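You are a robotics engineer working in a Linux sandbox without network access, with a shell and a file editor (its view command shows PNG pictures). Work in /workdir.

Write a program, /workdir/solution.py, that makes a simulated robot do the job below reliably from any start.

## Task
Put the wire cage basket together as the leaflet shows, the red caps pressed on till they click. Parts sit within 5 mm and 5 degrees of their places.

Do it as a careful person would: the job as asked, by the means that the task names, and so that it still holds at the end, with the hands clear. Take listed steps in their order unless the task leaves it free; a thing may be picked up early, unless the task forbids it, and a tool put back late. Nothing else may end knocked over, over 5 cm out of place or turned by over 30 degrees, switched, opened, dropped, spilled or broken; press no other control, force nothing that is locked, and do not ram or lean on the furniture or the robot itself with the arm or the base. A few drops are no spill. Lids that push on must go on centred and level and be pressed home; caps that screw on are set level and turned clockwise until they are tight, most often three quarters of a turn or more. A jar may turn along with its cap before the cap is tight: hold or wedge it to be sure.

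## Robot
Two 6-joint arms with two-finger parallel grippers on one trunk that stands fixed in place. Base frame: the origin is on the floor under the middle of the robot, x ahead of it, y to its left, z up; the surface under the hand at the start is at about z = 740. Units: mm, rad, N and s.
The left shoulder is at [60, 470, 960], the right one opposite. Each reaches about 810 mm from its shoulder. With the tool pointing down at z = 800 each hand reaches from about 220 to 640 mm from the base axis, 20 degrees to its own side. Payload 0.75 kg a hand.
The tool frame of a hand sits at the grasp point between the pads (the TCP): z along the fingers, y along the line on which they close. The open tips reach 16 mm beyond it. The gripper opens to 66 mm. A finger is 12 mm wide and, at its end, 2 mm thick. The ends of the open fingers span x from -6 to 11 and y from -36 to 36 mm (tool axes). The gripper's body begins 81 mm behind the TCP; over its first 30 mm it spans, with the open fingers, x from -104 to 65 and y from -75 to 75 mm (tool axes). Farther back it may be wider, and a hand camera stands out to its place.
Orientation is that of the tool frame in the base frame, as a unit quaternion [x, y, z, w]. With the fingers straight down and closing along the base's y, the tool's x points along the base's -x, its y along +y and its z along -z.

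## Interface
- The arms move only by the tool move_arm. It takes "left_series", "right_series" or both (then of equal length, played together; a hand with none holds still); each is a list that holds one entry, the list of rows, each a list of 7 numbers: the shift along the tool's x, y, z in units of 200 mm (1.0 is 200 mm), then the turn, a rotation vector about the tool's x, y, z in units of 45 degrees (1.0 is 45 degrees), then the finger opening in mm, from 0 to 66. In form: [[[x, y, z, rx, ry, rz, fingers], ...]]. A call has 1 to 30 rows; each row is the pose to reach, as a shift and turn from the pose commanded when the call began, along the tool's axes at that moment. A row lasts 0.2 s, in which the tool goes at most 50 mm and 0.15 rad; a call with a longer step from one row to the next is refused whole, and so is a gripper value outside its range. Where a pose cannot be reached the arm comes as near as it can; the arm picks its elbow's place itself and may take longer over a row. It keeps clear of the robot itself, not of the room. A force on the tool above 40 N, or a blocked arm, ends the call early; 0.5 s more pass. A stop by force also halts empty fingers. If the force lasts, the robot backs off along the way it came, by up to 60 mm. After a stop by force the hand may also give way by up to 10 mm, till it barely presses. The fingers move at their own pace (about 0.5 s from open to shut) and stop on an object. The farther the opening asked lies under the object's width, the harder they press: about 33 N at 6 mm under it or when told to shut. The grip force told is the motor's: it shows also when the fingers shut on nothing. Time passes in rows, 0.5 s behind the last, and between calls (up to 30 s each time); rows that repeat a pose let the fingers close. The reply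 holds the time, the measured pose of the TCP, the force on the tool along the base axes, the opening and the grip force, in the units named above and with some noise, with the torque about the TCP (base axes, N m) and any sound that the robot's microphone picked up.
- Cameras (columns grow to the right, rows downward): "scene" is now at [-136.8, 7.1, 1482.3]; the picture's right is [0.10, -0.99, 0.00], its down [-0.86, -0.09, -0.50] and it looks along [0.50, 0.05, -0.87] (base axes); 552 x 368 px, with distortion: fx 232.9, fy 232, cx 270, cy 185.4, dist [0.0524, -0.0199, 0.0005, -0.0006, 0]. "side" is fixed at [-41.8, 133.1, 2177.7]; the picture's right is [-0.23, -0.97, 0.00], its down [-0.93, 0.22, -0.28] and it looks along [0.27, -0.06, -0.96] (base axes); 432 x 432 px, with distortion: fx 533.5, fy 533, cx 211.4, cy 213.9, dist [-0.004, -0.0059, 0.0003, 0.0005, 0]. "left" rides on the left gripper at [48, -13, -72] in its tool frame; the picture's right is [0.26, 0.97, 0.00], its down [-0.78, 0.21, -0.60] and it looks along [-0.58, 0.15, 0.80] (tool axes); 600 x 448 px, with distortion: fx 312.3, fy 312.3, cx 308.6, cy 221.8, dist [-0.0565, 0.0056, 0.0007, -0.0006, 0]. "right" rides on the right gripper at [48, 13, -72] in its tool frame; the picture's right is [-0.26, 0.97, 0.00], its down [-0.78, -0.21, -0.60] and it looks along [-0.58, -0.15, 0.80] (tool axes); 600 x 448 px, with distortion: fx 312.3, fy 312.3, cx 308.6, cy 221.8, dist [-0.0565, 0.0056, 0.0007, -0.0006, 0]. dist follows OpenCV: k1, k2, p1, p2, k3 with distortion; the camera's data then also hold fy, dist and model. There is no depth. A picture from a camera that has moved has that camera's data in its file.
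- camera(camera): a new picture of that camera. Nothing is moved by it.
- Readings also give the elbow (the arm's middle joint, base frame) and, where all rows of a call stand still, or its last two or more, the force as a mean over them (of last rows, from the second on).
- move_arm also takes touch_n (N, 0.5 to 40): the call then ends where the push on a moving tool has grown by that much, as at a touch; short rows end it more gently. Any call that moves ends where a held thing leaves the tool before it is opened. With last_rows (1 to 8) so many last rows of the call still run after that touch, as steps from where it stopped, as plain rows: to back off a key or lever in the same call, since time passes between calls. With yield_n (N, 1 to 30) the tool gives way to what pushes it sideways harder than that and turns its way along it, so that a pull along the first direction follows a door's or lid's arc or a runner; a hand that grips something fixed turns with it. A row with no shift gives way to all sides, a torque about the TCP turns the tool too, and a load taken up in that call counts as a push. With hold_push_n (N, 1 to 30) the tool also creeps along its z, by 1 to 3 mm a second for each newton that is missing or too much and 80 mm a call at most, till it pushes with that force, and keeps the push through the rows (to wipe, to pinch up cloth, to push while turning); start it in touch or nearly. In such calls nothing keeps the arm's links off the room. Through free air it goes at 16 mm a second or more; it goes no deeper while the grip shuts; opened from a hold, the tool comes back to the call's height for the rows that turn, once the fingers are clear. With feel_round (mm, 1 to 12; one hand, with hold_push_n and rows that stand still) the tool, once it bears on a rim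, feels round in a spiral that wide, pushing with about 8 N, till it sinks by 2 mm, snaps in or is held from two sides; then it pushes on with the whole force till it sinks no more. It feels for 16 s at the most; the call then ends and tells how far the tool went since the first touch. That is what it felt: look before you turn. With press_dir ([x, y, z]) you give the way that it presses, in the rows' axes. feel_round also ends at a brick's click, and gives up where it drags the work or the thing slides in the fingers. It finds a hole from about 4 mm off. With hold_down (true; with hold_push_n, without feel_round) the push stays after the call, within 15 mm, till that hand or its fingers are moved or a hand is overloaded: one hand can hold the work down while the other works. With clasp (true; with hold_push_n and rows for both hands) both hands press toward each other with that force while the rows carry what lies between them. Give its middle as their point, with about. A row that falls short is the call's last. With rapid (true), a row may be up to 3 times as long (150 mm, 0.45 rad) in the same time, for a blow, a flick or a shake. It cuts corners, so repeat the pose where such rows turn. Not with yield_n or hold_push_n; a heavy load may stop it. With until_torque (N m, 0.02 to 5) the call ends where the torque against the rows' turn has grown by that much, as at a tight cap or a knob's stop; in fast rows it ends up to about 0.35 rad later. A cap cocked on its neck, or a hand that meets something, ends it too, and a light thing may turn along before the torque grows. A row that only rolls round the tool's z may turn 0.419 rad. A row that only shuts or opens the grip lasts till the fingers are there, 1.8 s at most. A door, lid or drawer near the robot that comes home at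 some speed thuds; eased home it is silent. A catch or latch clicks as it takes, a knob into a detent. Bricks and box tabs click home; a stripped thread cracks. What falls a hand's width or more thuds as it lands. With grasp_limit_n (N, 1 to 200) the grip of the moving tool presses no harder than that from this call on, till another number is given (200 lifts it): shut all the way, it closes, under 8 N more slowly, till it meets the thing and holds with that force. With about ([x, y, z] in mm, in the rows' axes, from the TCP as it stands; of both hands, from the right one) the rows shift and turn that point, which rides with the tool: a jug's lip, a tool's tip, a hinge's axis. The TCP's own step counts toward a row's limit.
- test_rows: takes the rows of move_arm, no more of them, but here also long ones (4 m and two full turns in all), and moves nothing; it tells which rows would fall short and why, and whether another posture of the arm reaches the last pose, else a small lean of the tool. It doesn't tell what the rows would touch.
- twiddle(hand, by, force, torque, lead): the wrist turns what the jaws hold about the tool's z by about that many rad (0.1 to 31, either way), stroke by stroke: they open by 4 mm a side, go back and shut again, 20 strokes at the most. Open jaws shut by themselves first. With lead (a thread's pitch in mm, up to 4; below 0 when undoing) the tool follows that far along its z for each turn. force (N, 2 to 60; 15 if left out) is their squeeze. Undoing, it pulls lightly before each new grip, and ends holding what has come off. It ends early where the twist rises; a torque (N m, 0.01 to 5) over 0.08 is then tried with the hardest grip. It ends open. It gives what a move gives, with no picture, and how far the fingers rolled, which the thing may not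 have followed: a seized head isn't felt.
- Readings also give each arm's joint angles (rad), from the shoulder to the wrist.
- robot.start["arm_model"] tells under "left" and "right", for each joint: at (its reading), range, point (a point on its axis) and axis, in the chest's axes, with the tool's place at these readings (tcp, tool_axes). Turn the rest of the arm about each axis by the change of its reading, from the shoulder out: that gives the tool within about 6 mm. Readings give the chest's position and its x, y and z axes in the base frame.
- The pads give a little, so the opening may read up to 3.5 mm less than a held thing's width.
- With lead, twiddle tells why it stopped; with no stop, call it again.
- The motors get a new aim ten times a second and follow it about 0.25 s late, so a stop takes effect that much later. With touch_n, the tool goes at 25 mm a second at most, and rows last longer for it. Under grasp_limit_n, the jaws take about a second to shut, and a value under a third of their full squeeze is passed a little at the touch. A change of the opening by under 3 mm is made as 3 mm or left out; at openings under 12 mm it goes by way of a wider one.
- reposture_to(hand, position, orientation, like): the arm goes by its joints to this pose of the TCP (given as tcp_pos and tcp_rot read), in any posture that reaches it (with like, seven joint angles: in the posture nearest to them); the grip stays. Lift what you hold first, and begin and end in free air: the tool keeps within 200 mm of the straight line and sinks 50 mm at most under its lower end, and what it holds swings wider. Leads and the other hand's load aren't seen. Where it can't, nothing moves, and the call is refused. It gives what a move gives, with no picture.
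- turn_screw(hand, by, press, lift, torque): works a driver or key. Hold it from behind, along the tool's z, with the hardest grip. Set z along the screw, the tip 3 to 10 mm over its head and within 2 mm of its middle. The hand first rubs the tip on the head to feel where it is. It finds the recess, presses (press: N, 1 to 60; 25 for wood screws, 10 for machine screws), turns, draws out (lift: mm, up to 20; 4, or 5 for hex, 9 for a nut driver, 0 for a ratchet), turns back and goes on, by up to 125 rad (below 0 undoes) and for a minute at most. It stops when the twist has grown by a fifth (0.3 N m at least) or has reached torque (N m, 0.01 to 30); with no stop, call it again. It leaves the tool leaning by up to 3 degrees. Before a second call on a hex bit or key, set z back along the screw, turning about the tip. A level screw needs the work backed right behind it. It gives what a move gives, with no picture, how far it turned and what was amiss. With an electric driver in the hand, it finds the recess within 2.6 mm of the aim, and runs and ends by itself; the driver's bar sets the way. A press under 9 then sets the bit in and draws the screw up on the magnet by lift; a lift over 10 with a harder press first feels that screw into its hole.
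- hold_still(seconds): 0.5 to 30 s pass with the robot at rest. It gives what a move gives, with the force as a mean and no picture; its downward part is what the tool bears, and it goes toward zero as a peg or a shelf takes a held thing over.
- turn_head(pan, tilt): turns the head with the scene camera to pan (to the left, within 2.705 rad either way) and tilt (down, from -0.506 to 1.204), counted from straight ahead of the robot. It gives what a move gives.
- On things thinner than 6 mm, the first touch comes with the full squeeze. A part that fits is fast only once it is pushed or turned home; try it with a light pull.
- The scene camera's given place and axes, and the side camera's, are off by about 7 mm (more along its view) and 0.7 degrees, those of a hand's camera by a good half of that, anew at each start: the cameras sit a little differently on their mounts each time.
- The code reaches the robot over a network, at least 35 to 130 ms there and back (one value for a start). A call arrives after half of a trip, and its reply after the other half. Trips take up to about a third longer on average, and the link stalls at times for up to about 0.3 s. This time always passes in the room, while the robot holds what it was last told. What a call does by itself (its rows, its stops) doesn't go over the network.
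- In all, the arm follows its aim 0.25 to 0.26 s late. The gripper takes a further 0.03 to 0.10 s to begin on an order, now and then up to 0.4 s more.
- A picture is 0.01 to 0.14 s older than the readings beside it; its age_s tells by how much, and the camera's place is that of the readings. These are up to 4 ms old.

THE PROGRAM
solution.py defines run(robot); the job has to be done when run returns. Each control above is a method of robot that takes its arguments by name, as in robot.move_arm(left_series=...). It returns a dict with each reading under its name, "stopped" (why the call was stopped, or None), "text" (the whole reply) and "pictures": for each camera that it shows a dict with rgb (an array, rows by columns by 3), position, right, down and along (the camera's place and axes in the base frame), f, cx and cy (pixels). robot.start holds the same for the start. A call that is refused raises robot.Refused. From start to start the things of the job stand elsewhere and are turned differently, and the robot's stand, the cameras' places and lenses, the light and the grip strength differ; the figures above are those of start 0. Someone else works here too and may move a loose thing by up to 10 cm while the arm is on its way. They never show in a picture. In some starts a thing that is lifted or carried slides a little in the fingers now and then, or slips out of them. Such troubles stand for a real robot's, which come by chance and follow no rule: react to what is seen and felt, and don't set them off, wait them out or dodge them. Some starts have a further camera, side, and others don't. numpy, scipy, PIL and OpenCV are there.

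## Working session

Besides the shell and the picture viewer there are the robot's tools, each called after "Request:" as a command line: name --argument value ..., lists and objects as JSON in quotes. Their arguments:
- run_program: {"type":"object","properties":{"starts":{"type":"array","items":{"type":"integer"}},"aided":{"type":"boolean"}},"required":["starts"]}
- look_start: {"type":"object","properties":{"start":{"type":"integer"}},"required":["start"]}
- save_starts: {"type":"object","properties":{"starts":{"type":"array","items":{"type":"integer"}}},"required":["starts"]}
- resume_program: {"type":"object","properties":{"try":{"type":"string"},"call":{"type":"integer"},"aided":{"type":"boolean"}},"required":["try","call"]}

Start 0 reads:
time: 0.0
left_tcp_pos: [311.2, 168.3, 1048.9]
left_tcp_rot: [0.001, 1.0, 0.006, -0.004]
left_contact_force: [-0.4, 0.4, 0.5]
left_wrist_torque: [0.0, -0.01, -0.02]
left_grip_width: 66.1
left_grip_force: 0.1
left_joint angles: [0.876, 0.12, 0.0, 1.457, 0.0, 1.58, 0.874]
left_elbow: [120.8, 397.1, 1251.1]
right_tcp_pos: [341.8, -85.9, 1011.5]
right_tcp_rot: [-0.003, 1.0, -0.007, -0.004]
right_contact_force: [0.3, 0.3, 0.9]
right_wrist_torque: [-0.02, 0.0, -0.01]
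right_grip_width: 66.1
right_grip_force: 0.1
right_joint angles: [0.937, 0.431, 0.0, 1.127, 0.0, 1.599, 0.932]
right_elbow: [166.2, -325.1, 1208.0]
chest position: [-0.1, -0.0, 959.9]
chest axes: [[1.0, 0.0, 0.0], [0.0, 1.0, 0.0], [0.0, 0.0, 1.0]]
head pan, tilt: [0.101, 1.049]
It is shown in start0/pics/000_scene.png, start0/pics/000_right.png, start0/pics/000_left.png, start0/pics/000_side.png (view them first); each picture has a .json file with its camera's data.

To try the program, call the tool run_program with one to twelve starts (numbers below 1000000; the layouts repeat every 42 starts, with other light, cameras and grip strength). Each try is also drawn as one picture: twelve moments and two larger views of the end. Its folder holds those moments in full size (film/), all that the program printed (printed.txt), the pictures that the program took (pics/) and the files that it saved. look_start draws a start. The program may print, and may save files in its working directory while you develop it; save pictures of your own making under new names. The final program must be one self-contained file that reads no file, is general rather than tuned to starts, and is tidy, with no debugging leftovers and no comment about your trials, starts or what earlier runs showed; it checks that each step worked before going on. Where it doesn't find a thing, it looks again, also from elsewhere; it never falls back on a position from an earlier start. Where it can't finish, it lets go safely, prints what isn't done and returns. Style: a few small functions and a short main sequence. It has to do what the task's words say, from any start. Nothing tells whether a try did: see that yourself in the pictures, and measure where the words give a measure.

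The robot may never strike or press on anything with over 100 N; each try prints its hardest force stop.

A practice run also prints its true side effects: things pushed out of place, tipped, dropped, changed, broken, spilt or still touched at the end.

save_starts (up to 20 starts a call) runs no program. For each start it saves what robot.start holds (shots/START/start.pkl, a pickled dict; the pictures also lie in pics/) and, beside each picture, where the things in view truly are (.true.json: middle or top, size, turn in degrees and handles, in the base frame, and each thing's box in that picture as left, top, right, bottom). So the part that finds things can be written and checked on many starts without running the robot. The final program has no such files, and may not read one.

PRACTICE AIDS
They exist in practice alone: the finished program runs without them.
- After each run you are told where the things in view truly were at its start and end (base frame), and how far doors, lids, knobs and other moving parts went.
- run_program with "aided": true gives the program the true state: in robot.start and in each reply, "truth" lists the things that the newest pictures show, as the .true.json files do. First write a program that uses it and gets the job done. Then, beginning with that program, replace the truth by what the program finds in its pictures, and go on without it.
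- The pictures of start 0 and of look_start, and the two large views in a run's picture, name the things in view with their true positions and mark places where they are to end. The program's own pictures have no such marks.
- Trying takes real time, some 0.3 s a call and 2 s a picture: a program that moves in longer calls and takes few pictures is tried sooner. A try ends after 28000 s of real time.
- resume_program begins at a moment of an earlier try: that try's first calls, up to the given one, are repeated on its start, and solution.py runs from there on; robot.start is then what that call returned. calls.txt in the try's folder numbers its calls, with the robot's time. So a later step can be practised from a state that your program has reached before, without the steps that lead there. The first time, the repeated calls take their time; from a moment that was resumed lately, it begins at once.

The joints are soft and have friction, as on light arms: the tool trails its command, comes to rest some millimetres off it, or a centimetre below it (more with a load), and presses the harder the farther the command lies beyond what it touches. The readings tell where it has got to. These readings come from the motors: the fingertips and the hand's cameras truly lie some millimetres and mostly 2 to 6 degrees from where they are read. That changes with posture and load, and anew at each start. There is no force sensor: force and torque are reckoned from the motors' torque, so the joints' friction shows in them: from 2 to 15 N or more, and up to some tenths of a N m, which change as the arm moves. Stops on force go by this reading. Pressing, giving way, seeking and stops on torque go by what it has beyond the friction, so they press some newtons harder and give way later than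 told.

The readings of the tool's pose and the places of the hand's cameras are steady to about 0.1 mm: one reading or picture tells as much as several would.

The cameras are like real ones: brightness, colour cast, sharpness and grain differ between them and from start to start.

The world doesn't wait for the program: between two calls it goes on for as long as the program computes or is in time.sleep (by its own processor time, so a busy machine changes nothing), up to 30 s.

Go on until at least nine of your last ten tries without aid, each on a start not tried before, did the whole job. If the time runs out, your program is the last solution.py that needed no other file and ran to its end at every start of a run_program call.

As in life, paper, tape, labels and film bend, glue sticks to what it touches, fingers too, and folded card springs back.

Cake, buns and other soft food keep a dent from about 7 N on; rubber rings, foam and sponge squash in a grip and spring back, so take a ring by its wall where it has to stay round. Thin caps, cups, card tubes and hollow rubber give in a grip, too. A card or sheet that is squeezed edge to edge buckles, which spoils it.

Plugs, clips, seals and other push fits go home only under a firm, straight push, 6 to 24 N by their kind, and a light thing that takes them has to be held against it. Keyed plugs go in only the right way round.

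```bash
cd /workdir; ls -laR . | head -60; cat start0/pics/*.json; nproc; free -g; python3 -V; pip list 2>/dev/null
```

```text
.:
total 16
drwxr-xr-x  4 agent agent 4096 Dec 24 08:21 .
drwxr-xr-x 22 root  root  4096 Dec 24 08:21 ..
drwxr-xr-x  2 agent agent 4096 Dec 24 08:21 pics
drwxr-xr-x  3 agent agent 4096 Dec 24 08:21 start0

./pics:
total 8
drwxr-xr-x 2 agent agent 4096 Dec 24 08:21 .
drwxr-xr-x 4 agent agent 4096 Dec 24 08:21 ..

./start0:
total 12
drwxr-xr-x 3 agent agent 4096 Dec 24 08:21 .
drwxr-xr-x 4 agent agent 4096 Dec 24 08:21 ..
drwxr-xr-x 2 agent agent 4096 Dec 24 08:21 pics

./start0/pics:
total 1424
drwxr-xr-x 2 agent agent   4096 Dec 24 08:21 .
drwxr-xr-x 3 agent agent   4096 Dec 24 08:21 ..
-rw-r--r-- 1 agent agent    274 Jan  1  1970 000_left.json
-rw-r--r-- 1 agent agent 417564 Jan  1  1970 000_left.png
-rw-r--r-- 1 agent agent    276 Jan  1  1970 000_right.json
-rw-r--r-- 1 agent agent 421630 Jan  1  1970 000_right.png
-rw-r--r-- 1 agent agent    274 Jan  1  1970 000_scene.json
-rw-r--r-- 1 agent agent 307392 Jan  1  1970 000_scene.png
-rw-r--r-- 1 agent agent    275 Jan  1  1970 000_side.json
-rw-r--r-- 1 agent agent 281483 Jan  1  1970 000_side.png
{"position": [263.1, 155.4, 1120.3], "right": [-0.2544, 0.967, 0.0132], "down": [0.7816, 0.1975, 0.5917], "along": [0.5696, 0.1609, -0.8061], "f": 312.3, "cx": 308.6, "cy": 221.8, "fy": 312.3, "dist": [-0.0565, 0.0056, 0.0007, -0.0006, 0], "model": "radial", "age_s": 0.098}{"position": [294.3, -72.5, 1083.9], "right": [0.2503, 0.9681, -0.0157], "down": [0.7827, -0.1928, 0.5918], "along": [0.5699, -0.1604, -0.8059], "f": 312.3, "cx": 308.6, "cy": 221.8, "fy": 312.3, "dist": [-0.0565, 0.0056, 0.0007, -0.0006, 0], "model": "radial", "age_s": 0.11}{"position": [-136.8, 7.1, 1482.3], "right": [0.1011, -0.9949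, 0.0], "down": [-0.8625, -0.0877, -0.4984], "along": [0.4959, 0.0504, -0.8669], "f": 232.9, "cx": 270.0, "cy": 185.4, "fy": 232.0, "dist": [0.0524, -0.0199, 0.0005, -0.0006, 0], "model": "radial", "age_s": 0.087}{"position": [-41.8, 133.1, 2177.7], "right": [-0.2329, -0.9725, 0.0], "down": [-0.9345, 0.2238, -0.2768], "along": [0.2692, -0.0645, -0.9609], "f": 533.5, "cx": 211.4, "cy": 213.9, "fy": 533.0, "dist": [-0.004, -0.0059, 0.0003, 0.0005, 0], "model": "radial", "age_s": 0.105}2
               total        used        free      shared  buff/cache   available
Mem:               3           0           3           0           0           3
Swap:              0           0           0
Python 3.13.15
```

View /workdir/start0/pics/000_scene.png

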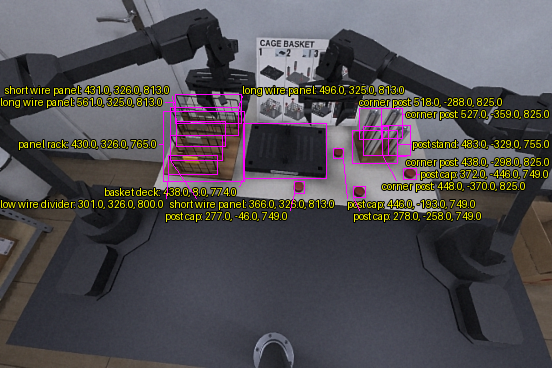

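View /workdir/start0/pics/000_right.png

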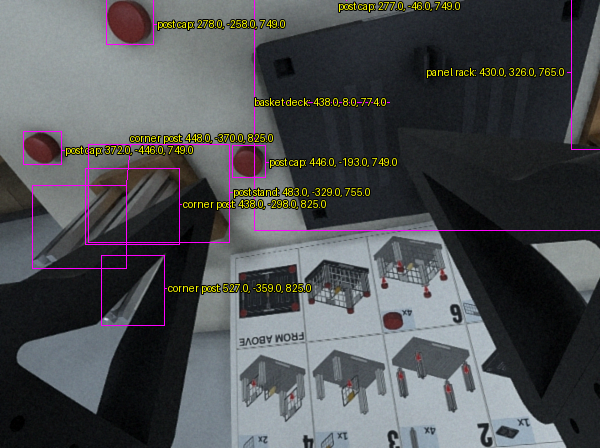

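View /workdir/start0/pics/000_left.png

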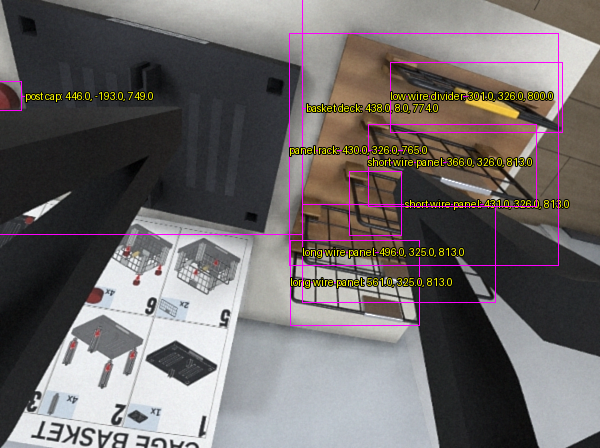

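View /workdir/start0/pics/000_side.png

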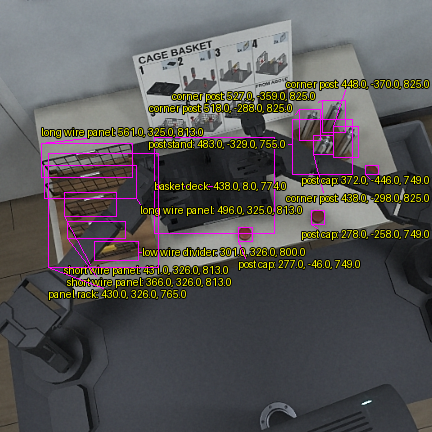

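Request:
save_starts --starts '[0,1,2,3,4,5,6,7,8,9,10,11,12,13,14,15,16,17,18,19]'

```text
shots/0: start.pkl, pics/000_scene.true.json, pics/000_right.true.json, pics/000_left.true.json, pics/000_side.true.json
shots/1: start.pkl, pics/000_scene.true.json, pics/000_right.true.json, pics/000_left.true.json, pics/000_side.true.json
shots/2: start.pkl, pics/000_scene.true.json, pics/000_right.true.json, pics/000_left.true.json, pics/000_side.true.json
shots/3: start.pkl, pics/000_scene.true.json, pics/000_right.true.json, pics/000_left.true.json, pics/000_side.true.json
shots/4: start.pkl, pics/000_scene.true.json, pics/000_right.true.json, pics/000_left.true.json, pics/000_side.true.json
shots/5: start.pkl, pics/000_scene.true.json, pics/000_right.true.json, pics/000_left.true.json, pics/000_side.true.json
shots/6: start.pkl, pics/000_scene.true.json, pics/000_right.true.json, pics/000_left.true.json, pics/000_side.true.json
shots/7: start.pkl, pics/000_scene.true.json, pics/000_right.true.json, pics/000_left.true.json, pics/000_side.true.json
shots/8: start.pkl, pics/000_scene.true.json, pics/000_right.true.json, pics/000_left.true.json, pics/000_side.true.json
shots/9: start.pkl, pics/000_scene.true.json, pics/000_right.true.json, pics/000_left.true.json, pics/000_side.true.json
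shots/10: start.pkl, pics/000_scene.true.json, pics/000_right.true.json, pics/000_left.true.json, pics/000_side.true.json
shots/11: start.pkl, pics/000_scene.true.json, pics/000_right.true.json, pics/000_left.true.json, pics/000_side.true.json
shots/12: start.pkl, pics/000_scene.true.json, pics/000_right.true.json, pics/000_left.true.json, pics/000_side.true.json
shots/13: start.pkl, pics/000_scene.true.json, pics/000_right.true.json, pics/000_left.true.json, pics/000_side.true.json
shots/14: start.pkl, pics/000_scene.true.json, pics/000_right.true.json, pics/000_left.true.json, pics/000_side.true.json
shots/15: start.pkl, pics/000_scene.true.json, pics/000_right.true.json, pics/000_left.true.json, pics/000_side.true.json
shots/16: start.pkl, pics/000_scene.true.json, pics/000_right.true.json, pics/000_left.true.json, pics/000_side.true.json
shots/17: start.pkl, pics/000_scene.true.json, pics/000_right.true.json, pics/000_left.true.json, pics/000_side.true.json
shots/18: start.pkl, pics/000_scene.true.json, pics/000_right.true.json, pics/000_left.true.json, pics/000_side.true.json
shots/19: start.pkl, pics/000_scene.true.json, pics/000_right.true.json, pics/000_left.true.json, pics/000_side.true.json
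```

Request:
look_start --start 1

```text
time: 0.0
left_tcp_pos: [355.6, 219.9, 1048.5]
left_tcp_rot: [0.001, 1.0, 0.005, -0.005]
left_contact_force: [0.2, 0.1, -0.2]
left_wrist_torque: [0.01, 0.08, -0.01]
left_grip_width: 66.0
left_grip_force: 0.0
left_joint angles: [0.703, 0.103, 0.0, 1.482, 0.0, 1.573, 0.7]
left_elbow: [129.1, 411.8, 1251.9]
right_tcp_pos: [349.4, -39.3, 960.5]
right_tcp_rot: [-0.003, 1.0, -0.007, -0.004]
right_contact_force: [0.1, 0.0, 0.2]
right_wrist_torque: [0.03, 0.01, -0.01]
right_grip_width: 66.0
right_grip_force: 0.1
right_joint angles: [0.979, 0.62, 0.0, 0.983, 0.0, 1.557, 0.974]
right_elbow: [184.0, -284.9, 1169.8]
chest position: [-0.1, 0.1, 960.0]
chest axes: [[1.0, 0.0, 0.0], [0.0, 1.0, 0.0], [0.0, 0.0, 1.0]]
head pan, tilt: [0.255, 0.981]
pictures: runs/002_start1/pics/000_scene.png, runs/002_start1/pics/000_right.png, runs/002_start1/pics/000_left.png, runs/002_start1/pics/000_side.png
```

```bash
cd /workdir; ls shots/0 shots/0/pics; cat shots/0/pics/000_scene.true.json; echo; python3 -c "
import pickle
s=pickle.load(open('shots/0/start.pkl','rb'))
for k,v in s.items():
    if k!='pictures': print(k,repr(v))
for k,v in s['pictures'].items(): print(k,{a:(b.shape if a=='rgb' else b) for a,b in v.items()})
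"; python3 -c "
import cv2, scipy, numpy, PIL; print(cv2.__version__, scipy.__version__, numpy.__version__, PIL.__version__)
import importlib.metadata as m; print([d.name for d in m.distributions()])"; which gcc g++ cc
```

```text
shots/0:
pics
start.pkl

shots/0/pics:
000_left.json
000_left.png
000_left.true.json
000_right.json
000_right.png
000_right.true.json
000_scene.json
000_scene.png
000_scene.true.json
000_side.json
000_side.png
000_side.true.json
{"time_s": 0.0, "things": [{"name": "basket deck", "centre": [438.0, 8.0, 774.0], "size": [300.0, 220.0, 68.0], "yaw": -90.0, "tilt": 0, "foot_top_z": [740.0, 808.0], "box": [243, 123, 326, 178]}, {"name": "corner post", "centre": [518.0, -288.0, 825.0], "size": [28.0, 28.0, 155.0], "yaw": -82.0, "tilt": 0, "foot_top_z": [748.0, 903.0], "box": [359, 108, 381, 139]}, {"name": "corner post", "centre": [527.0, -359.0, 825.0], "size": [28.0, 28.0, 155.0], "yaw": -82.0, "tilt": 0, "foot_top_z": [748.0, 903.0], "box": [381, 108, 402, 138]}, {"name": "corner post", "centre": [438.0, -298.0, 825.0], "size": [28.0, 28.0, 155.0], "yaw": -82.0, "tilt": 0, "foot_top_z": [748.0, 903.0], "box": [363, 126, 388, 155]}, {"name": "corner post", "centre": [448.0, -370.0, 825.0], "size": [28.0, 28.0, 155.0], "yaw": -82.0, "tilt": 0, "foot_top_z": [748.0, 903.0], "box": [382, 125, 410, 155]}, {"name": "long wire panel", "centre": [561.0, 325.0, 813.0], "size": [242.0, 6.0, 123.0], "yaw": -90.0, "tilt": 1, "foot_top_z": [752.0, 875.0], "box": [175, 94, 241, 123]}, {"name": "long wire panel", "centre": [496.0, 325.0, 813.0], "size": [242.0, 6.0, 123.0], "yaw": -90.0, "tilt": 1, "foot_top_z": [752.0, 875.0], "box": [170, 107, 238, 135]}, {"name": "short wire panel", "centre": [431.0, 326.0, 813.0], "size": [162.0, 6.0, 123.0], "yaw": -90.0, "tilt":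 1, "foot_top_z": [752.0, 875.0], "box": [176, 121, 225, 146]}, {"name": "short wire panel", "centre": [366.0, 326.0, 813.0], "size": [162.0, 6.0, 123.0], "yaw": -90.0, "tilt": 1, "foot_top_z": [752.0, 875.0], "box": [170, 135, 222, 160]}, {"name": "low wire divider", "centre": [301.0, 326.0, 800.0], "size": [156.0, 6.0, 96.0], "yaw": -90.0, "tilt": 1, "foot_top_z": [752.0, 848.0], "box": [168, 155, 217, 174]}, {"name": "post cap", "centre": [446.0, -193.0, 749.0], "size": [36.0, 36.0, 18.0], "yaw": 41.0, "tilt": 0, "foot_top_z": [740.0, 758.0], "box": [333, 148, 343, 158]}, {"name": "post cap", "centre": [278.0, -258.0, 749.0], "size": [36.0, 36.0, 18.0], "yaw": 125.0, "tilt": 0, "foot_top_z": [740.0, 758.0], "box": [353, 186, 365, 197]}, {"name": "post cap", "centre": [277.0, -46.0, 749.0], "size": [36.0, 36.0, 18.0], "yaw": -138.0, "tilt": 0, "foot_top_z": [740.0, 758.0], "box": [294, 181, 304, 193]}, {"name": "post cap", "centre": [372.0, -446.0, 749.0], "size": [36.0, 36.0, 18.0], "yaw": 6.0, "tilt": 0, "foot_top_z": [740.0, 758.0], "box": [403, 168, 416, 179]}, {"name": "panel rack", "centre": [430.0, 326.0, 765.0], "size": [254.0, 290.0, 50.0], "yaw": -90.0, "tilt": 0, "foot_top_z": [740.0, 790.0], "box": [163, 111, 244, 181]}, {"name": "post stand", "centre": [483.0, -329.0, 755.0], "size": [124.0, 132.0, 30.0], "yaw": -82.0, "tilt": 0, "foot_top_z": [740.0, 770.0], "box": [352, 130, 397, 163]}]}
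stopped None
text 'time: 0.0\nleft_tcp_pos: [311.2, 168.3, 1048.9]\nleft_tcp_rot: [0.001, 1.0, 0.006, -0.004]\nleft_contact_force: [-0.4, 0.4, 0.5]\nleft_wrist_torque: [0.0, -0.01, -0.02]\nleft_grip_width: 66.1\nleft_grip_force: 0.1\nleft_joint angles: [0.876, 0.12, 0.0, 1.457, 0.0, 1.58, 0.874]\nleft_elbow: [120.8, 397.1, 1251.1]\nright_tcp_pos: [341.8, -85.9, 1011.5]\nright_tcp_rot: [-0.003, 1.0, -0.007, -0.004]\nright_contact_force: [0.3, 0.3, 0.9]\nright_wrist_torque: [-0.02, 0.0, -0.01]\nright_grip_width: 66.1\nright_grip_force: 0.1\nright_joint angles: [0.937, 0.431, 0.0, 1.127, 0.0, 1.599, 0.932]\nright_elbow: [166.2, -325.1, 1208.0]\nchest position: [-0.1, -0.0, 959.9]\nchest axes: [[1.0, 0.0, 0.0], [0.0, 1.0, 0.0], [0.0, 0.0, 1.0]]\nhead pan, tilt: [0.101, 1.049]'
time 0.0
left_tcp_pos [311.2, 168.3, 1048.9]
left_tcp_rot [0.001, 1.0, 0.006, -0.004]
left_contact_force [-0.4, 0.4, 0.5]
left_wrist_torque [0.0, -0.01, -0.02]
left_grip_width 66.1
left_grip_force 0.1
left_joint angles [0.876, 0.12, 0.0, 1.457, 0.0, 1.58, 0.874]
left_elbow [120.8, 397.1, 1251.1]
right_tcp_pos [341.8, -85.9, 1011.5]
right_tcp_rot [-0.003, 1.0, -0.007, -0.004]
right_contact_force [0.3, 0.3, 0.9]
right_wrist_torque [-0.02, 0.0, -0.01]
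right_grip_width 66.1
right_grip_force 0.1
right_joint angles [0.937, 0.431, 0.0, 1.127, 0.0, 1.599, 0.932]
right_elbow [166.2, -325.1, 1208.0]
chest position [-0.1, -0.0, 959.9]
chest axes [[1.0, 0.0, 0.0], [0.0, 1.0, 0.0], [0.0, 0.0, 1.0]]
head pan, tilt [0.101, 1.049]
arm_model {'left': {'at': [0.87668, 0.12113, 0.0, 1.45665, 0.0, 1.579, 0.87406], 'range': [[-3.05433, 3.05433], [-1.81514, 1.22173], [0.0, 0.0], [0.03491, 3.10669], [-3.05433, 3.05433], [-1.8326, 2.19911], [-3.05433, 3.05433]], 'point': [[60.0, 470.0, -48.0], [60.0, 470.0, 0.0], [60.0, 470.0, 0.0], [121.0, 396.7, 290.6], [248.9, 243.0, 289.2], [312.9, 166.1, 288.5], [311.9, 167.4, 183.8]], 'axis': [[0.0, 0.0, -1.0], [0.7686, 0.6397, 0.0], [0.0, 0.0, 0.0], [0.7686, 0.6397, 0.0], [-0.6397, 0.7686, 0.0069], [0.7686, 0.6397, 0.0], [0.0097, -0.0117, 0.9999]], 'slides': [False, False, False, False, False, False, False], 'tcp': [311.0, 168.5, 88.8], 'tool_axes': [[-1.0, 0.0017, 0.009], [0.0018, 0.9999, 0.0116], [-0.0089, 0.0117, -0.9999]]}, 'right': {'at': [0.93811, 0.43179, 0.0, 1.12748, 0.00035, 1.5989, 0.93148], 'range': [[-3.05433, 3.05433], [-1.81514, 1.22173], [0.0, 0.0], [0.03491, 3.10669], [-3.05433, 3.05433], [-1.8326, 2.19911], [-3.05433, 3.05433]], 'point': [[60.0, -470.0, -48.1], [60.0, -470.0, 0.0], [60.0, -470.0, 0.0], [166.2, -325.1, 247.5], [284.5, -163.9, 249.9], [343.6, -83.2, 251.0], [342.6, -84.6, 146.3]], 'axis': [[0.0, 0.0, 1.0], [-0.8064, 0.5913, 0.0], [0.0, 0.0, 0.0], [-0.8064, 0.5913, 0.0], [0.5913, 0.8064, 0.0116], [-0.8064, 0.5913, 0.0003], [-0.01, -0.0132, -0.9999]], 'slides': [False, False, False, False, False, False, False], 'tcp': [341.7, -85.9, 51.3], 'tool_axes': [[-0.9999, -0.0058, 0.0093], [-0.0059, 0.9999, -0.0131], [-0.0092, -0.0132, -0.9999]]}}
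scene {'position': array([-136.8,    7.1, 1482.3]), 'right': array([ 0.1011, -0.9949,  0.    ]), 'down': array([-0.8625, -0.0877, -0.4984]), 'along': array([ 0.4959,  0.0504, -0.8669]), 'f': 232.9, 'cx': 270.0, 'cy': 185.4, 'fy': 232.0, 'dist': array([ 0.0524, -0.0199,  0.0005, -0.0006,  0.    ]), 'model': 'radial', 'age_s': 0.087, 'rgb': (368, 552, 3)}
right {'position': array([ 294.3,  -72.5, 1083.9]), 'right': array([ 0.2503,  0.9681, -0.0157]), 'down': array([ 0.7827, -0.1928,  0.5918]), 'along': array([ 0.5699, -0.1604, -0.8059]), 'f': 312.3, 'cx': 308.6, 'cy': 221.8, 'fy': 312.3, 'dist': array([-0.0565,  0.0056,  0.0007, -0.0006,  0.    ]), 'model': 'radial', 'age_s': 0.11, 'rgb': (448, 600, 3)}
left {'position': array([ 263.1,  155.4, 1120.3]), 'right': array([-0.2544,  0.967 ,  0.0132]), 'down': array([0.7816, 0.1975, 0.5917]), 'along': array([ 0.5696,  0.1609, -0.8061]), 'f': 312.3, 'cx': 308.6, 'cy': 221.8, 'fy': 312.3, 'dist': array([-0.0565,  0.0056,  0.0007, -0.0006,  0.    ]), 'model': 'radial', 'age_s': 0.098, 'rgb': (448, 600, 3)}
side {'position': array([ -41.8,  133.1, 2177.7]), 'right': array([-0.2329, -0.9725,  0.    ]), 'down': array([-0.9345,  0.2238, -0.2768]), 'along': array([ 0.2692, -0.0645, -0.9609]), 'f': 533.5, 'cx': 211.4, 'cy': 213.9, 'fy': 533.0, 'dist': array([-0.004 , -0.0059,  0.0003,  0.0005,  0.    ]), 'model': 'radial', 'age_s': 0.105, 'rgb': (432, 432, 3)}
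4.12.0 1.16.1 2.3.5 12.3.0
['opencv-python-headless', 'PyOpenGL', 'scipy', 'pillow', 'fsspec', 'numpy', 'absl-py', 'glfw', 'mujoco', 'etils', 'typing_extensions', 'importlib_resources', 'zipp']which: no gcc in (/usr/local/sbin:/usr/local/bin:/usr/sbin:/usr/bin:/sbin:/bin)
which: no g++ in (/usr/local/sbin:/usr/local/bin:/usr/sbin:/usr/bin:/sbin:/bin)
which: no cc in (/usr/local/sbin:/usr/local/bin:/usr/sbin:/usr/bin:/sbin:/bin)
```

View /workdir/runs/002_start1/pics/000_scene.png

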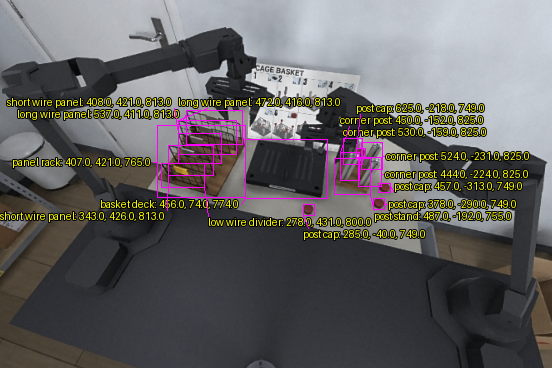

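Request:
save_starts --starts '[20,21,22,23,24,25,26,27,28,29,30,31,32,33,34,35,36,37,38,39]'

```text
shots/20: start.pkl, pics/000_scene.true.json, pics/000_right.true.json, pics/000_left.true.json, pics/000_side.true.json
shots/21: start.pkl, pics/000_scene.true.json, pics/000_right.true.json, pics/000_left.true.json, pics/000_side.true.json
shots/22: start.pkl, pics/000_scene.true.json, pics/000_right.true.json, pics/000_left.true.json, pics/000_side.true.json
shots/23: start.pkl, pics/000_scene.true.json, pics/000_right.true.json, pics/000_left.true.json, pics/000_side.true.json
shots/24: start.pkl, pics/000_scene.true.json, pics/000_right.true.json, pics/000_left.true.json, pics/000_side.true.json
shots/25: start.pkl, pics/000_scene.true.json, pics/000_right.true.json, pics/000_left.true.json, pics/000_side.true.json
shots/26: start.pkl, pics/000_scene.true.json, pics/000_right.true.json, pics/000_left.true.json, pics/000_side.true.json
shots/27: start.pkl, pics/000_scene.true.json, pics/000_right.true.json, pics/000_left.true.json, pics/000_side.true.json
shots/28: start.pkl, pics/000_scene.true.json, pics/000_right.true.json, pics/000_left.true.json, pics/000_side.true.json
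shots/29: start.pkl, pics/000_scene.true.json, pics/000_right.true.json, pics/000_left.true.json, pics/000_side.true.json
shots/30: start.pkl, pics/000_scene.true.json, pics/000_right.true.json, pics/000_left.true.json, pics/000_side.true.json
shots/31: start.pkl, pics/000_scene.true.json, pics/000_right.true.json, pics/000_left.true.json, pics/000_side.true.json
shots/32: start.pkl, pics/000_scene.true.json, pics/000_right.true.json, pics/000_left.true.json, pics/000_side.true.json
shots/33: start.pkl, pics/000_scene.true.json, pics/000_right.true.json, pics/000_left.true.json, pics/000_side.true.json
shots/34: start.pkl, pics/000_scene.true.json, pics/000_right.true.json, pics/000_left.true.json, pics/000_side.true.json
shots/35: start.pkl, pics/000_scene.true.json, pics/000_right.true.json, pics/000_left.true.json, pics/000_side.true.json
shots/36: start.pkl, pics/000_scene.true.json, pics/000_right.true.json, pics/000_left.true.json, pics/000_side.true.json
shots/37: start.pkl, pics/000_scene.true.json, pics/000_right.true.json, pics/000_left.true.json, pics/000_side.true.json
shots/38: start.pkl, pics/000_scene.true.json, pics/000_right.true.json, pics/000_left.true.json, pics/000_side.true.json
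shots/39: start.pkl, pics/000_scene.true.json, pics/000_right.true.json, pics/000_left.true.json, pics/000_side.true.json
```

```bash
cd /workdir; mkdir -p dev; cat > dev/layouts.py <<'E'
import json,glob,pickle,numpy as np
for s in range(40):
    th={}
    for f in glob.glob(f'shots/{s}/pics/*.true.json'):
        for t in json.load(open(f))['things']:
            th[(t['name'],tuple(t['centre']))]=t
    st=pickle.load(open(f'shots/{s}/start.pkl','rb'))
    print('==',s,list(st['pictures']),st['head pan, tilt'],st['chest position'],st['arm_model']['left']['point'][1], st['left_tcp_pos'],st['right_tcp_pos'])
    o={}
    for (n,c),t in th.items(): o.setdefault(n,[]).append(t)
    for n in o:
        if n in('basket deck','panel rack','post stand','post cap','low wire divider') or s<3 or n not in ('corner post','long wire panel','short wire panel'):
            print('  ',n,o[n][0]['size'],' '.join(f"({t['centre'][0]:.0f},{t['centre'][1]:.0f},{t['centre'][2]:.0f};{t['yaw']:.0f})" for t in o[n]))
E
python3 dev/layouts.py | cut -c1-170 | head -150
```

```text
== 0 ['scene', 'right', 'left', 'side'] [0.101, 1.049] [-0.1, -0.0, 959.9] [60.0, 470.0, 0.0] [311.2, 168.3, 1048.9] [341.8, -85.9, 1011.5]
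   basket deck [300.0, 220.0, 68.0] (438,8,774;-90)
   corner post [28.0, 28.0, 155.0] (518,-288,825;-82) (527,-359,825;-82) (438,-298,825;-82) (448,-370,825;-82)
   long wire panel [242.0, 6.0, 123.0] (561,325,813;-90) (496,325,813;-90)
   short wire panel [162.0, 6.0, 123.0] (431,326,813;-90) (366,326,813;-90)
   low wire divider [156.0, 6.0, 96.0] (301,326,800;-90)
   post cap [36.0, 36.0, 18.0] (446,-193,749;41) (278,-258,749;125) (277,-46,749;-138) (372,-446,749;6)
   panel rack [254.0, 290.0, 50.0] (430,326,765;-90)
   post stand [124.0, 132.0, 30.0] (483,-329,755;-82)
== 1 ['scene', 'right', 'left', 'side'] [0.255, 0.981] [-0.1, 0.1, 960.0] [60.0, 470.0, 0.0] [355.6, 219.9, 1048.5] [349.4, -39.3, 960.5]
   basket deck [300.0, 220.0, 68.0] (456,74,774;-88)
   corner post [28.0, 28.0, 155.0] (530,-159,825;-95) (524,-231,825;-95) (450,-152,825;-95) (444,-224,825;-95)
   long wire panel [242.0, 6.0, 123.0] (537,411,813;-94) (472,416,813;-94)
   short wire panel [162.0, 6.0, 123.0] (408,421,813;-94) (343,426,813;-94)
   low wire divider [156.0, 6.0, 96.0] (278,431,800;-94)
   post cap [36.0, 36.0, 18.0] (378,-290,749;89) (457,-313,749;33) (625,-218,749;-134) (285,-40,749;16)
   post stand [124.0, 132.0, 30.0] (487,-192,755;-95)
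   panel rack [254.0, 290.0, 50.0] (407,421,765;-94)
== 2 ['scene', 'right', 'left', 'side'] [0.049, 1.031] [-0.1, 0.0, 960.0] [60.0, 470.0, 0.0] [326.3, 134.6, 1030.4] [305.8, -733.9, 953.3]
   basket deck [300.0, 220.0, 68.0] (508,-69,774;167)
   corner post [28.0, 28.0, 155.0] (561,-254,825;-85) (568,-326,825;-85) (482,-261,825;-85) (488,-333,825;-85)
   long wire panel [242.0, 6.0, 123.0] (648,296,813;-96) (583,303,813;-96)
   short wire panel [162.0, 6.0, 123.0] (519,310,813;-96) (454,317,813;-96)
   low wire divider [156.0, 6.0, 96.0] (389,324,800;-96)
   post cap [36.0, 36.0, 18.0] (382,-341,749;-62) (650,-321,749;-173) (496,-439,749;-154) (746,-360,749;66)
   panel rack [254.0, 290.0, 50.0] (518,310,765;-96)
== 3 ['scene', 'right', 'left', 'side'] [-0.019, 0.747] [-0.1, 0.1, 960.1] [60.0, 470.0, 0.0] [325.4, 138.0, 1010.9] [319.4, -150.2, 1041.2]
   basket deck [300.0, 220.0, 68.0] (430,-25,774;-90)
   low wire divider [156.0, 6.0, 96.0] (281,310,800;-99)
   post cap [36.0, 36.0, 18.0] (274,-155,749;79) (362,-236,749;-63) (332,-327,749;2) (506,-222,749;16)
   panel rack [254.0, 290.0, 50.0] (409,291,765;-99)
   post stand [124.0, 132.0, 30.0] (508,-330,755;-89)
== 4 ['scene', 'right', 'left', 'side'] [0.129, 0.822] [-0.3, -0.0, 959.8] [60.0, 470.0, 0.0] [333.9, 114.2, 1013.7] [374.9, -182.9, 997.8]
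   basket deck [300.0, 220.0, 68.0] (430,-25,774;-90)
   low wire divider [156.0, 6.0, 96.0] (275,283,800;-84)
   post cap [36.0, 36.0, 18.0] (290,-236,749;172) (267,-158,749;146) (734,-317,749;-139) (547,-250,749;92)
   post stand [124.0, 132.0, 30.0] (418,-325,755;-60)
   panel rack [254.0, 290.0, 50.0] (403,297,765;-84)
== 5 ['scene', 'right', 'left', 'side'] [-0.024, 0.909] [0.1, 0.1, 960.0] [60.0, 470.0, 0.0] [303.4, 182.2, 1082.0] [338.9, -97.1, 1039.4]
   basket deck [300.0, 220.0, 68.0] (459,65,774;101)
   low wire divider [156.0, 6.0, 96.0] (335,418,800;-91)
   post cap [36.0, 36.0, 18.0] (341,-321,749;59) (340,-172,749;126) (414,-299,749;135) (543,-291,749;148)
   post stand [124.0, 132.0, 30.0] (491,-186,755;-88)
   panel rack [254.0, 290.0, 50.0] (464,417,765;-91)
== 6 ['scene', 'right', 'left', 'side'] [-0.024, 0.805] [0.0, -0.0, 960.1] [60.0, 470.0, 0.0] [337.4, 246.5, 1046.1] [363.6, -669.3, 1050.1]
   basket deck [300.0, 220.0, 68.0] (452,75,774;18)
   low wire divider [156.0, 6.0, 96.0] (336,396,800;-87)
   post cap [36.0, 36.0, 18.0] (404,-305,749;-51) (660,-251,749;126) (304,-347,749;-146) (601,-106,749;-91)
   panel rack [254.0, 290.0, 50.0] (465,403,765;-87)
== 7 ['scene', 'right', 'left', 'side'] [0.353, 1.025] [-0.2, 0.1, 960.2] [60.0, 470.0, 0.0] [339.5, 244.3, 1076.7] [339.9, -93.5, 1041.4]
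   basket deck [300.0, 220.0, 68.0] (473,75,774;-90)
   low wire divider [156.0, 6.0, 96.0] (322,397,800;-94)
   post cap [36.0, 36.0, 18.0] (359,-143,749;-150) (662,-308,749;10) (568,-303,749;-67) (319,-22,749;41)
   post stand [124.0, 132.0, 30.0] (552,-189,755;-88)
   panel rack [254.0, 290.0, 50.0] (451,388,765;-94)
== 8 ['scene', 'right', 'left', 'side'] [-0.086, 0.721] [-0.1, -0.1, 959.9] [60.0, 470.0, 0.0] [329.1, 127.9, 1025.2] [321.7, -720.8, 1029.4]
   basket deck [300.0, 220.0, 68.0] (538,-18,774;-87)
   low wire divider [156.0, 6.0, 96.0] (352,327,800;-90)
   post cap [36.0, 36.0, 18.0] (544,-215,749;-67) (376,-135,749;-110) (493,-385,749;125) (542,-458,749;-36)
   panel rack [254.0, 290.0, 50.0] (482,328,765;-90)
== 9 ['scene', 'right', 'left', 'side'] [-0.07, 0.752] [0.0, 0.0, 960.0] [60.0, 470.0, 0.0] [333.1, 115.4, 1011.7] [309.9, -168.3, 1046.6]
   basket deck [300.0, 220.0, 68.0] (442,-69,774;-94)
   low wire divider [156.0, 6.0, 96.0] (283,254,800;-91)
   post cap [36.0, 36.0, 18.0] (270,-106,749;-40) (271,-331,749;-19) (671,-391,749;-10) (437,-488,749;42)
   panel rack [254.0, 290.0, 50.0] (412,252,765;-91)
   post stand [124.0, 132.0, 30.0] (453,-365,755;-74)
== 10 ['scene', 'right', 'left', 'side'] [-0.04, 0.768] [0.1, -0.2, 959.9] [60.0, 470.0, 0.0] [272.1, 97.3, 1055.1] [310.8, -730.4, 985.5]
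   basket deck [300.0, 220.0, 68.0] (594,-53,774;-83)
   low wire divider [156.0, 6.0, 96.0] (414,330,800;-93)
   post cap [36.0, 36.0, 18.0] (417,-4,749;29) (477,-278,749;-26) (497,-430,749;-153) (758,-324,749;95)
== 11 ['scene', 'right', 'left', 'side'] [0.014, 0.986] [0.3, 0.1, 960.1] [60.0, 470.0, 0.0] [352.5, 223.0, 1062.8] [383.7, -161.5, 962.2]
   basket deck [300.0, 220.0, 68.0] (468,-23,774;-90)
   low wire divider [156.0, 6.0, 96.0] (330,273,800;-87)
   post cap [36.0, 36.0, 18.0] (326,-362,749;-7) (449,-228,749;-161) (315,-10,749;122) (434,-380,749;18)
   panel rack [254.0, 290.0, 50.0] (459,281,765;-87)
   post stand [124.0, 132.0, 30.0] (631,-322,755;-99)
== 12 ['scene', 'right', 'left', 'side'] [-0.145, 0.782] [0.0, 0.1, 959.9] [60.0, 470.0, 0.0] [325.2, 137.6, 1044.0] [419.3, -238.7, 1011.8]
   basket deck [300.0, 220.0, 68.0] (464,-25,774;88)
   low wire divider [156.0, 6.0, 96.0] (331,281,800;-79)
   post cap [36.0, 36.0, 18.0] (711,-285,749;123) (411,-298,749;-4) (469,-393,749;-152) (390,-423,749;61)
   post stand [124.0, 132.0, 30.0] (540,-260,755;-90)
   panel rack [254.0, 290.0, 50.0] (458,305,765;-79)
== 13 ['scene', 'right', 'left', 'side'] [-0.01, 0.871] [-0.0, 0.1, 960.1] [60.0, 470.0, 0.0] [311.2, 167.5, 1058.0] [346.3, -64.4, 1008.4]
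   basket deck [300.0, 220.0, 68.0] (466,61,774;-92)
   low wire divider [156.0, 6.0, 96.0] (347,388,800;-91)
   post cap [36.0, 36.0, 18.0] (306,-40,749;54) (378,-242,749;-88) (335,-333,749;-7) (442,-146,749;168)
   post stand [124.0, 132.0, 30.0] (618,-221,755;-92)
   panel rack [254.0, 290.0, 50.0] (476,385,765;-91)
== 14 ['scene', 'right', 'left', 'side'] [-0.059, 0.972] [-0.0, -0.1, 960.0] [60.0, 470.0, 0.0] [365.3, 201.9, 1031.8] [341.3, -699.5, 1045.5]
   basket deck [300.0, 220.0, 68.0] (589,55,774;-87)
   low wire divider [156.0, 6.0, 96.0] (431,371,800;-91)
   post cap [36.0, 36.0, 18.0] (691,-177,749;162) (419,-319,749;-25) (542,-422,749;51) (421,-104,749;-94)
   panel rack [254.0, 290.0, 50.0] (561,368,765;-91)
== 15 ['scene', 'right', 'left', 'side'] [0.054, 0.771] [-0.0, -0.2, 960.0] [60.0, 470.0, 0.0] [397.7, 226.1, 1029.7] [316.6, -156.5, 1068.0]
   basket deck [300.0, 220.0, 68.0] (406,16,774;-1)
   low wire divider [156.0, 6.0, 96.0] (300,305,800;-90)
   post cap [36.0, 36.0, 18.0] (272,-138,749;-179) (294,-342,749;-63) (273,-276,749;39) (425,-174,749;18)
   panel rack [254.0, 290.0, 50.0] (430,305,765;-90)
   post stand [124.0, 132.0, 30.0] (519,-296,755;-71)
== 16 ['scene', 'right', 'left', 'side'] [0.024, 0.881] [-0.1, 0.1, 960.0] [60.0, 470.0, 0.0] [336.9, 104.2, 1032.8] [315.5, -158.3, 1074.7]
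   basket deck [300.0, 220.0, 68.0] (434,-58,774;93)
   low wire divider [156.0, 6.0, 96.0] (278,267,800;-79)
   post cap [36.0, 36.0, 18.0] (631,-374,749;135) (279,-253,749;-171) (313,-449,749;36) (314,-357,749;128)
   panel rack [254.0, 290.0, 50.0] (405,292,765;-79)
   post stand [124.0, 132.0, 30.0] (463,-352,755;-102)
== 17 ['scene', 'right', 'left', 'side'] [0.082, 0.948] [0.0, 0.1, 960.0] [60.0, 470.0, 0.0] [340.4, 303.9, 1042.1] [350.9, -24.4, 960.5]
   basket deck [300.0, 220.0, 68.0] (521,122,774;-89)
   low wire divider [156.0, 6.0, 96.0] (387,438,800;-84)
   post cap [36.0, 36.0, 18.0] (365,146,749;-28) (406,-169,749;11) (366,49,749;-146) (481,-174,749;-38)
   panel rack [254.0, 290.0, 50.0] (515,452,765;-84)
   post stand [124.0, 132.0, 30.0] (653,-193,755;-83)
== 18 ['scene', 'right', 'left', 'side'] [-0.003, 0.723] [-0.0, -0.0, 959.9] [60.0, 470.0, 0.0] [444.5, 353.4, 1032.3] [348.8, -47.9, 960.6]
   basket deck [300.0, 220.0, 68.0] (486,71,774;-90)
   low wire divider [156.0, 6.0, 96.0] (340,380,800;-86)
   post cap [36.0, 36.0, 18.0] (435,-134,749;-103) (457,-199,749;39) (351,-169,749;2) (350,-261,749;-10)
   panel rack [254.0, 290.0, 50.0] (469,389,765;-86)
   post stand [124.0, 132.0, 30.0] (592,-242,755;-109)
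== 19 ['scene', 'right', 'left', 'side'] [-0.08, 0.946] [-0.0, -0.1, 960.0] [60.0, 470.0, 0.0] [328.8, 127.5, 1031.2] [328.1, -128.7, 1037.0]
   basket deck [300.0, 220.0, 68.0] (524,2,774;-90)
   low wire divider [156.0, 6.0, 96.0] (389,367,800;-93)
   post cap [36.0, 36.0, 18.0] (431,-213,749;-135) (427,-357,749;-59) (363,-376,749;163) (366,50,749;36)
   post stand [124.0, 132.0, 30.0] (574,-281,755;-84)
   panel rack [254.0, 290.0, 50.0] (518,361,765;-93)
== 20 ['scene', 'right', 'left', 'side'] [-0.183, 0.899] [0.2, -0.0, 959.9] [60.0, 470.0, 0.0] [316.7, 156.2, 1046.2] [327.2, -132.1, 1050.3]
   basket deck [300.0, 220.0, 68.0] (461,-63,774;-89)
   low wire divider [156.0, 6.0, 96.0] (300,283,800;-89)
   post cap [36.0, 36.0, 18.0] (294,-272,749;64) (360,-434,749;155) (311,110,749;-99) (284,-172,749;-163)
   panel rack [254.0, 290.0, 50.0] (429,285,765;-89)
   post stand [124.0, 132.0, 30.0] (447,-318,755;-93)
== 21 ['scene', 'right', 'left', 'side'] [-0.094, 0.852] [-0.1, -0.0, 960.1] [60.0, 470.0, 0.0] [328.7, 128.8, 1029.2] [321.4, -146.4, 1064.6]
   basket deck [300.0, 220.0, 68.0] (443,26,774;8)
   low wire divider [156.0, 6.0, 96.0] (312,312,800;-90)
   post cap [36.0, 36.0, 18.0] (368,-192,749;24) (332,-398,749;-143) (497,-468,749;-44) (635,-449,749;129)
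   panel rack [254.0, 290.0, 50.0] (442,313,765;-90)
   post stand [124.0, 132.0, 30.0] (537,-308,755;-96)
== 22 ['scene', 'right', 'left', 'side'] [0.089, 0.843] [0.1, -0.2, 959.9] [60.0, 470.0, 0.0] [413.4, 320.9, 1048.1] [287.4, -13.4, 1011.1]
   basket deck [300.0, 220.0, 68.0] (522,142,774;-95)
   low wire divider [156.0, 6.0, 96.0] (378,455,800;-85)
   post cap [36.0, 36.0, 18.0] (375,-103,749;-12) (358,36,749;-13) (448,-80,749;71) (414,-173,749;12)
   panel rack [254.0, 290.0, 50.0] (507,466,765;-85)
   leaflet [420.0, 193.0, 265.0] (784,180,873;-89)
== 23 ['scene', 'right', 'left', 'side'] [0.115, 0.908] [0.0, 0.0, 959.9] [60.0, 470.0, 0.0] [311.4, 167.0, 1089.7] [336.2, -706.6, 1064.4]
   basket deck [300.0, 220.0, 68.0] (481,-3,774;-91)
   low wire divider [156.0, 6.0, 96.0] (322,319,800;-82)
   post cap [36.0, 36.0, 18.0] (316,128,749;27) (325,-51,749;80) (334,-339,749;-83) (411,-203,749;170)
   panel rack [254.0, 290.0, 50.0] (450,338,765;-82)
== 24 ['scene', 'right', 'left', 'side'] [0.257, 0.81] [-0.0, -0.0, 960.0] [60.0, 470.0, 0.0] [364.6, 295.7, 1006.3] [381.8, -638.8, 1048.8]
   basket deck [300.0, 220.0, 68.0] (506,95,774;-94)
   low wire divider [156.0, 6.0, 96.0] (344,426,800;-92)
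   post cap [36.0, 36.0, 18.0] (372,-214,749;141) (323,175,749;-143) (350,-148,749;149) (340,-51,749;161)
```

```bash
cd /workdir; cat > dev/mont.py <<'E'
import sys,cv2,numpy as np
def mont(ims,cols,out,scale=1.0):
    ims=[cv2.resize(i,None,fx=scale,fy=scale,interpolation=cv2.INTER_CUBIC if scale>1 else cv2.INTER_AREA) for i in ims]
    h=max(i.shape[0] for i in ims);w=max(i.shape[1] for i in ims)
    rows=(len(ims)+cols-1)//cols
    M=np.zeros((rows*h,cols*w,3),np.uint8)
    for k,i in enumerate(ims):
        M[k//cols*h:k//cols*h+i.shape[0],k%cols*w:k%cols*w+i.shape[1]]=i
    cv2.imwrite(out,M)
if __name__=='__main__':
    out=sys.argv[1];cols=int(sys.argv[2]);sc=float(sys.argv[3])
    ims=[]
    for f in sys.argv[4:]:
        i=cv2.imread(f); cv2.putText(i,f.split('/')[-1][:-4],(4,16),0,0.55,(0,255,255),1); ims.append(i)
    mont(ims,cols,out,sc)
E
python3 -c "
import pickle,sys;sys.path.insert(0,'dev')
from mont import *
ims=[pickle.load(open(f'shots/{s}/start.pkl','rb'))['pictures']['scene']['rgb'][20:250,80:470,::-1] for s in range(20)]
mont(ims,4,'pics/m.png')
"
```

```text
(no output)
```

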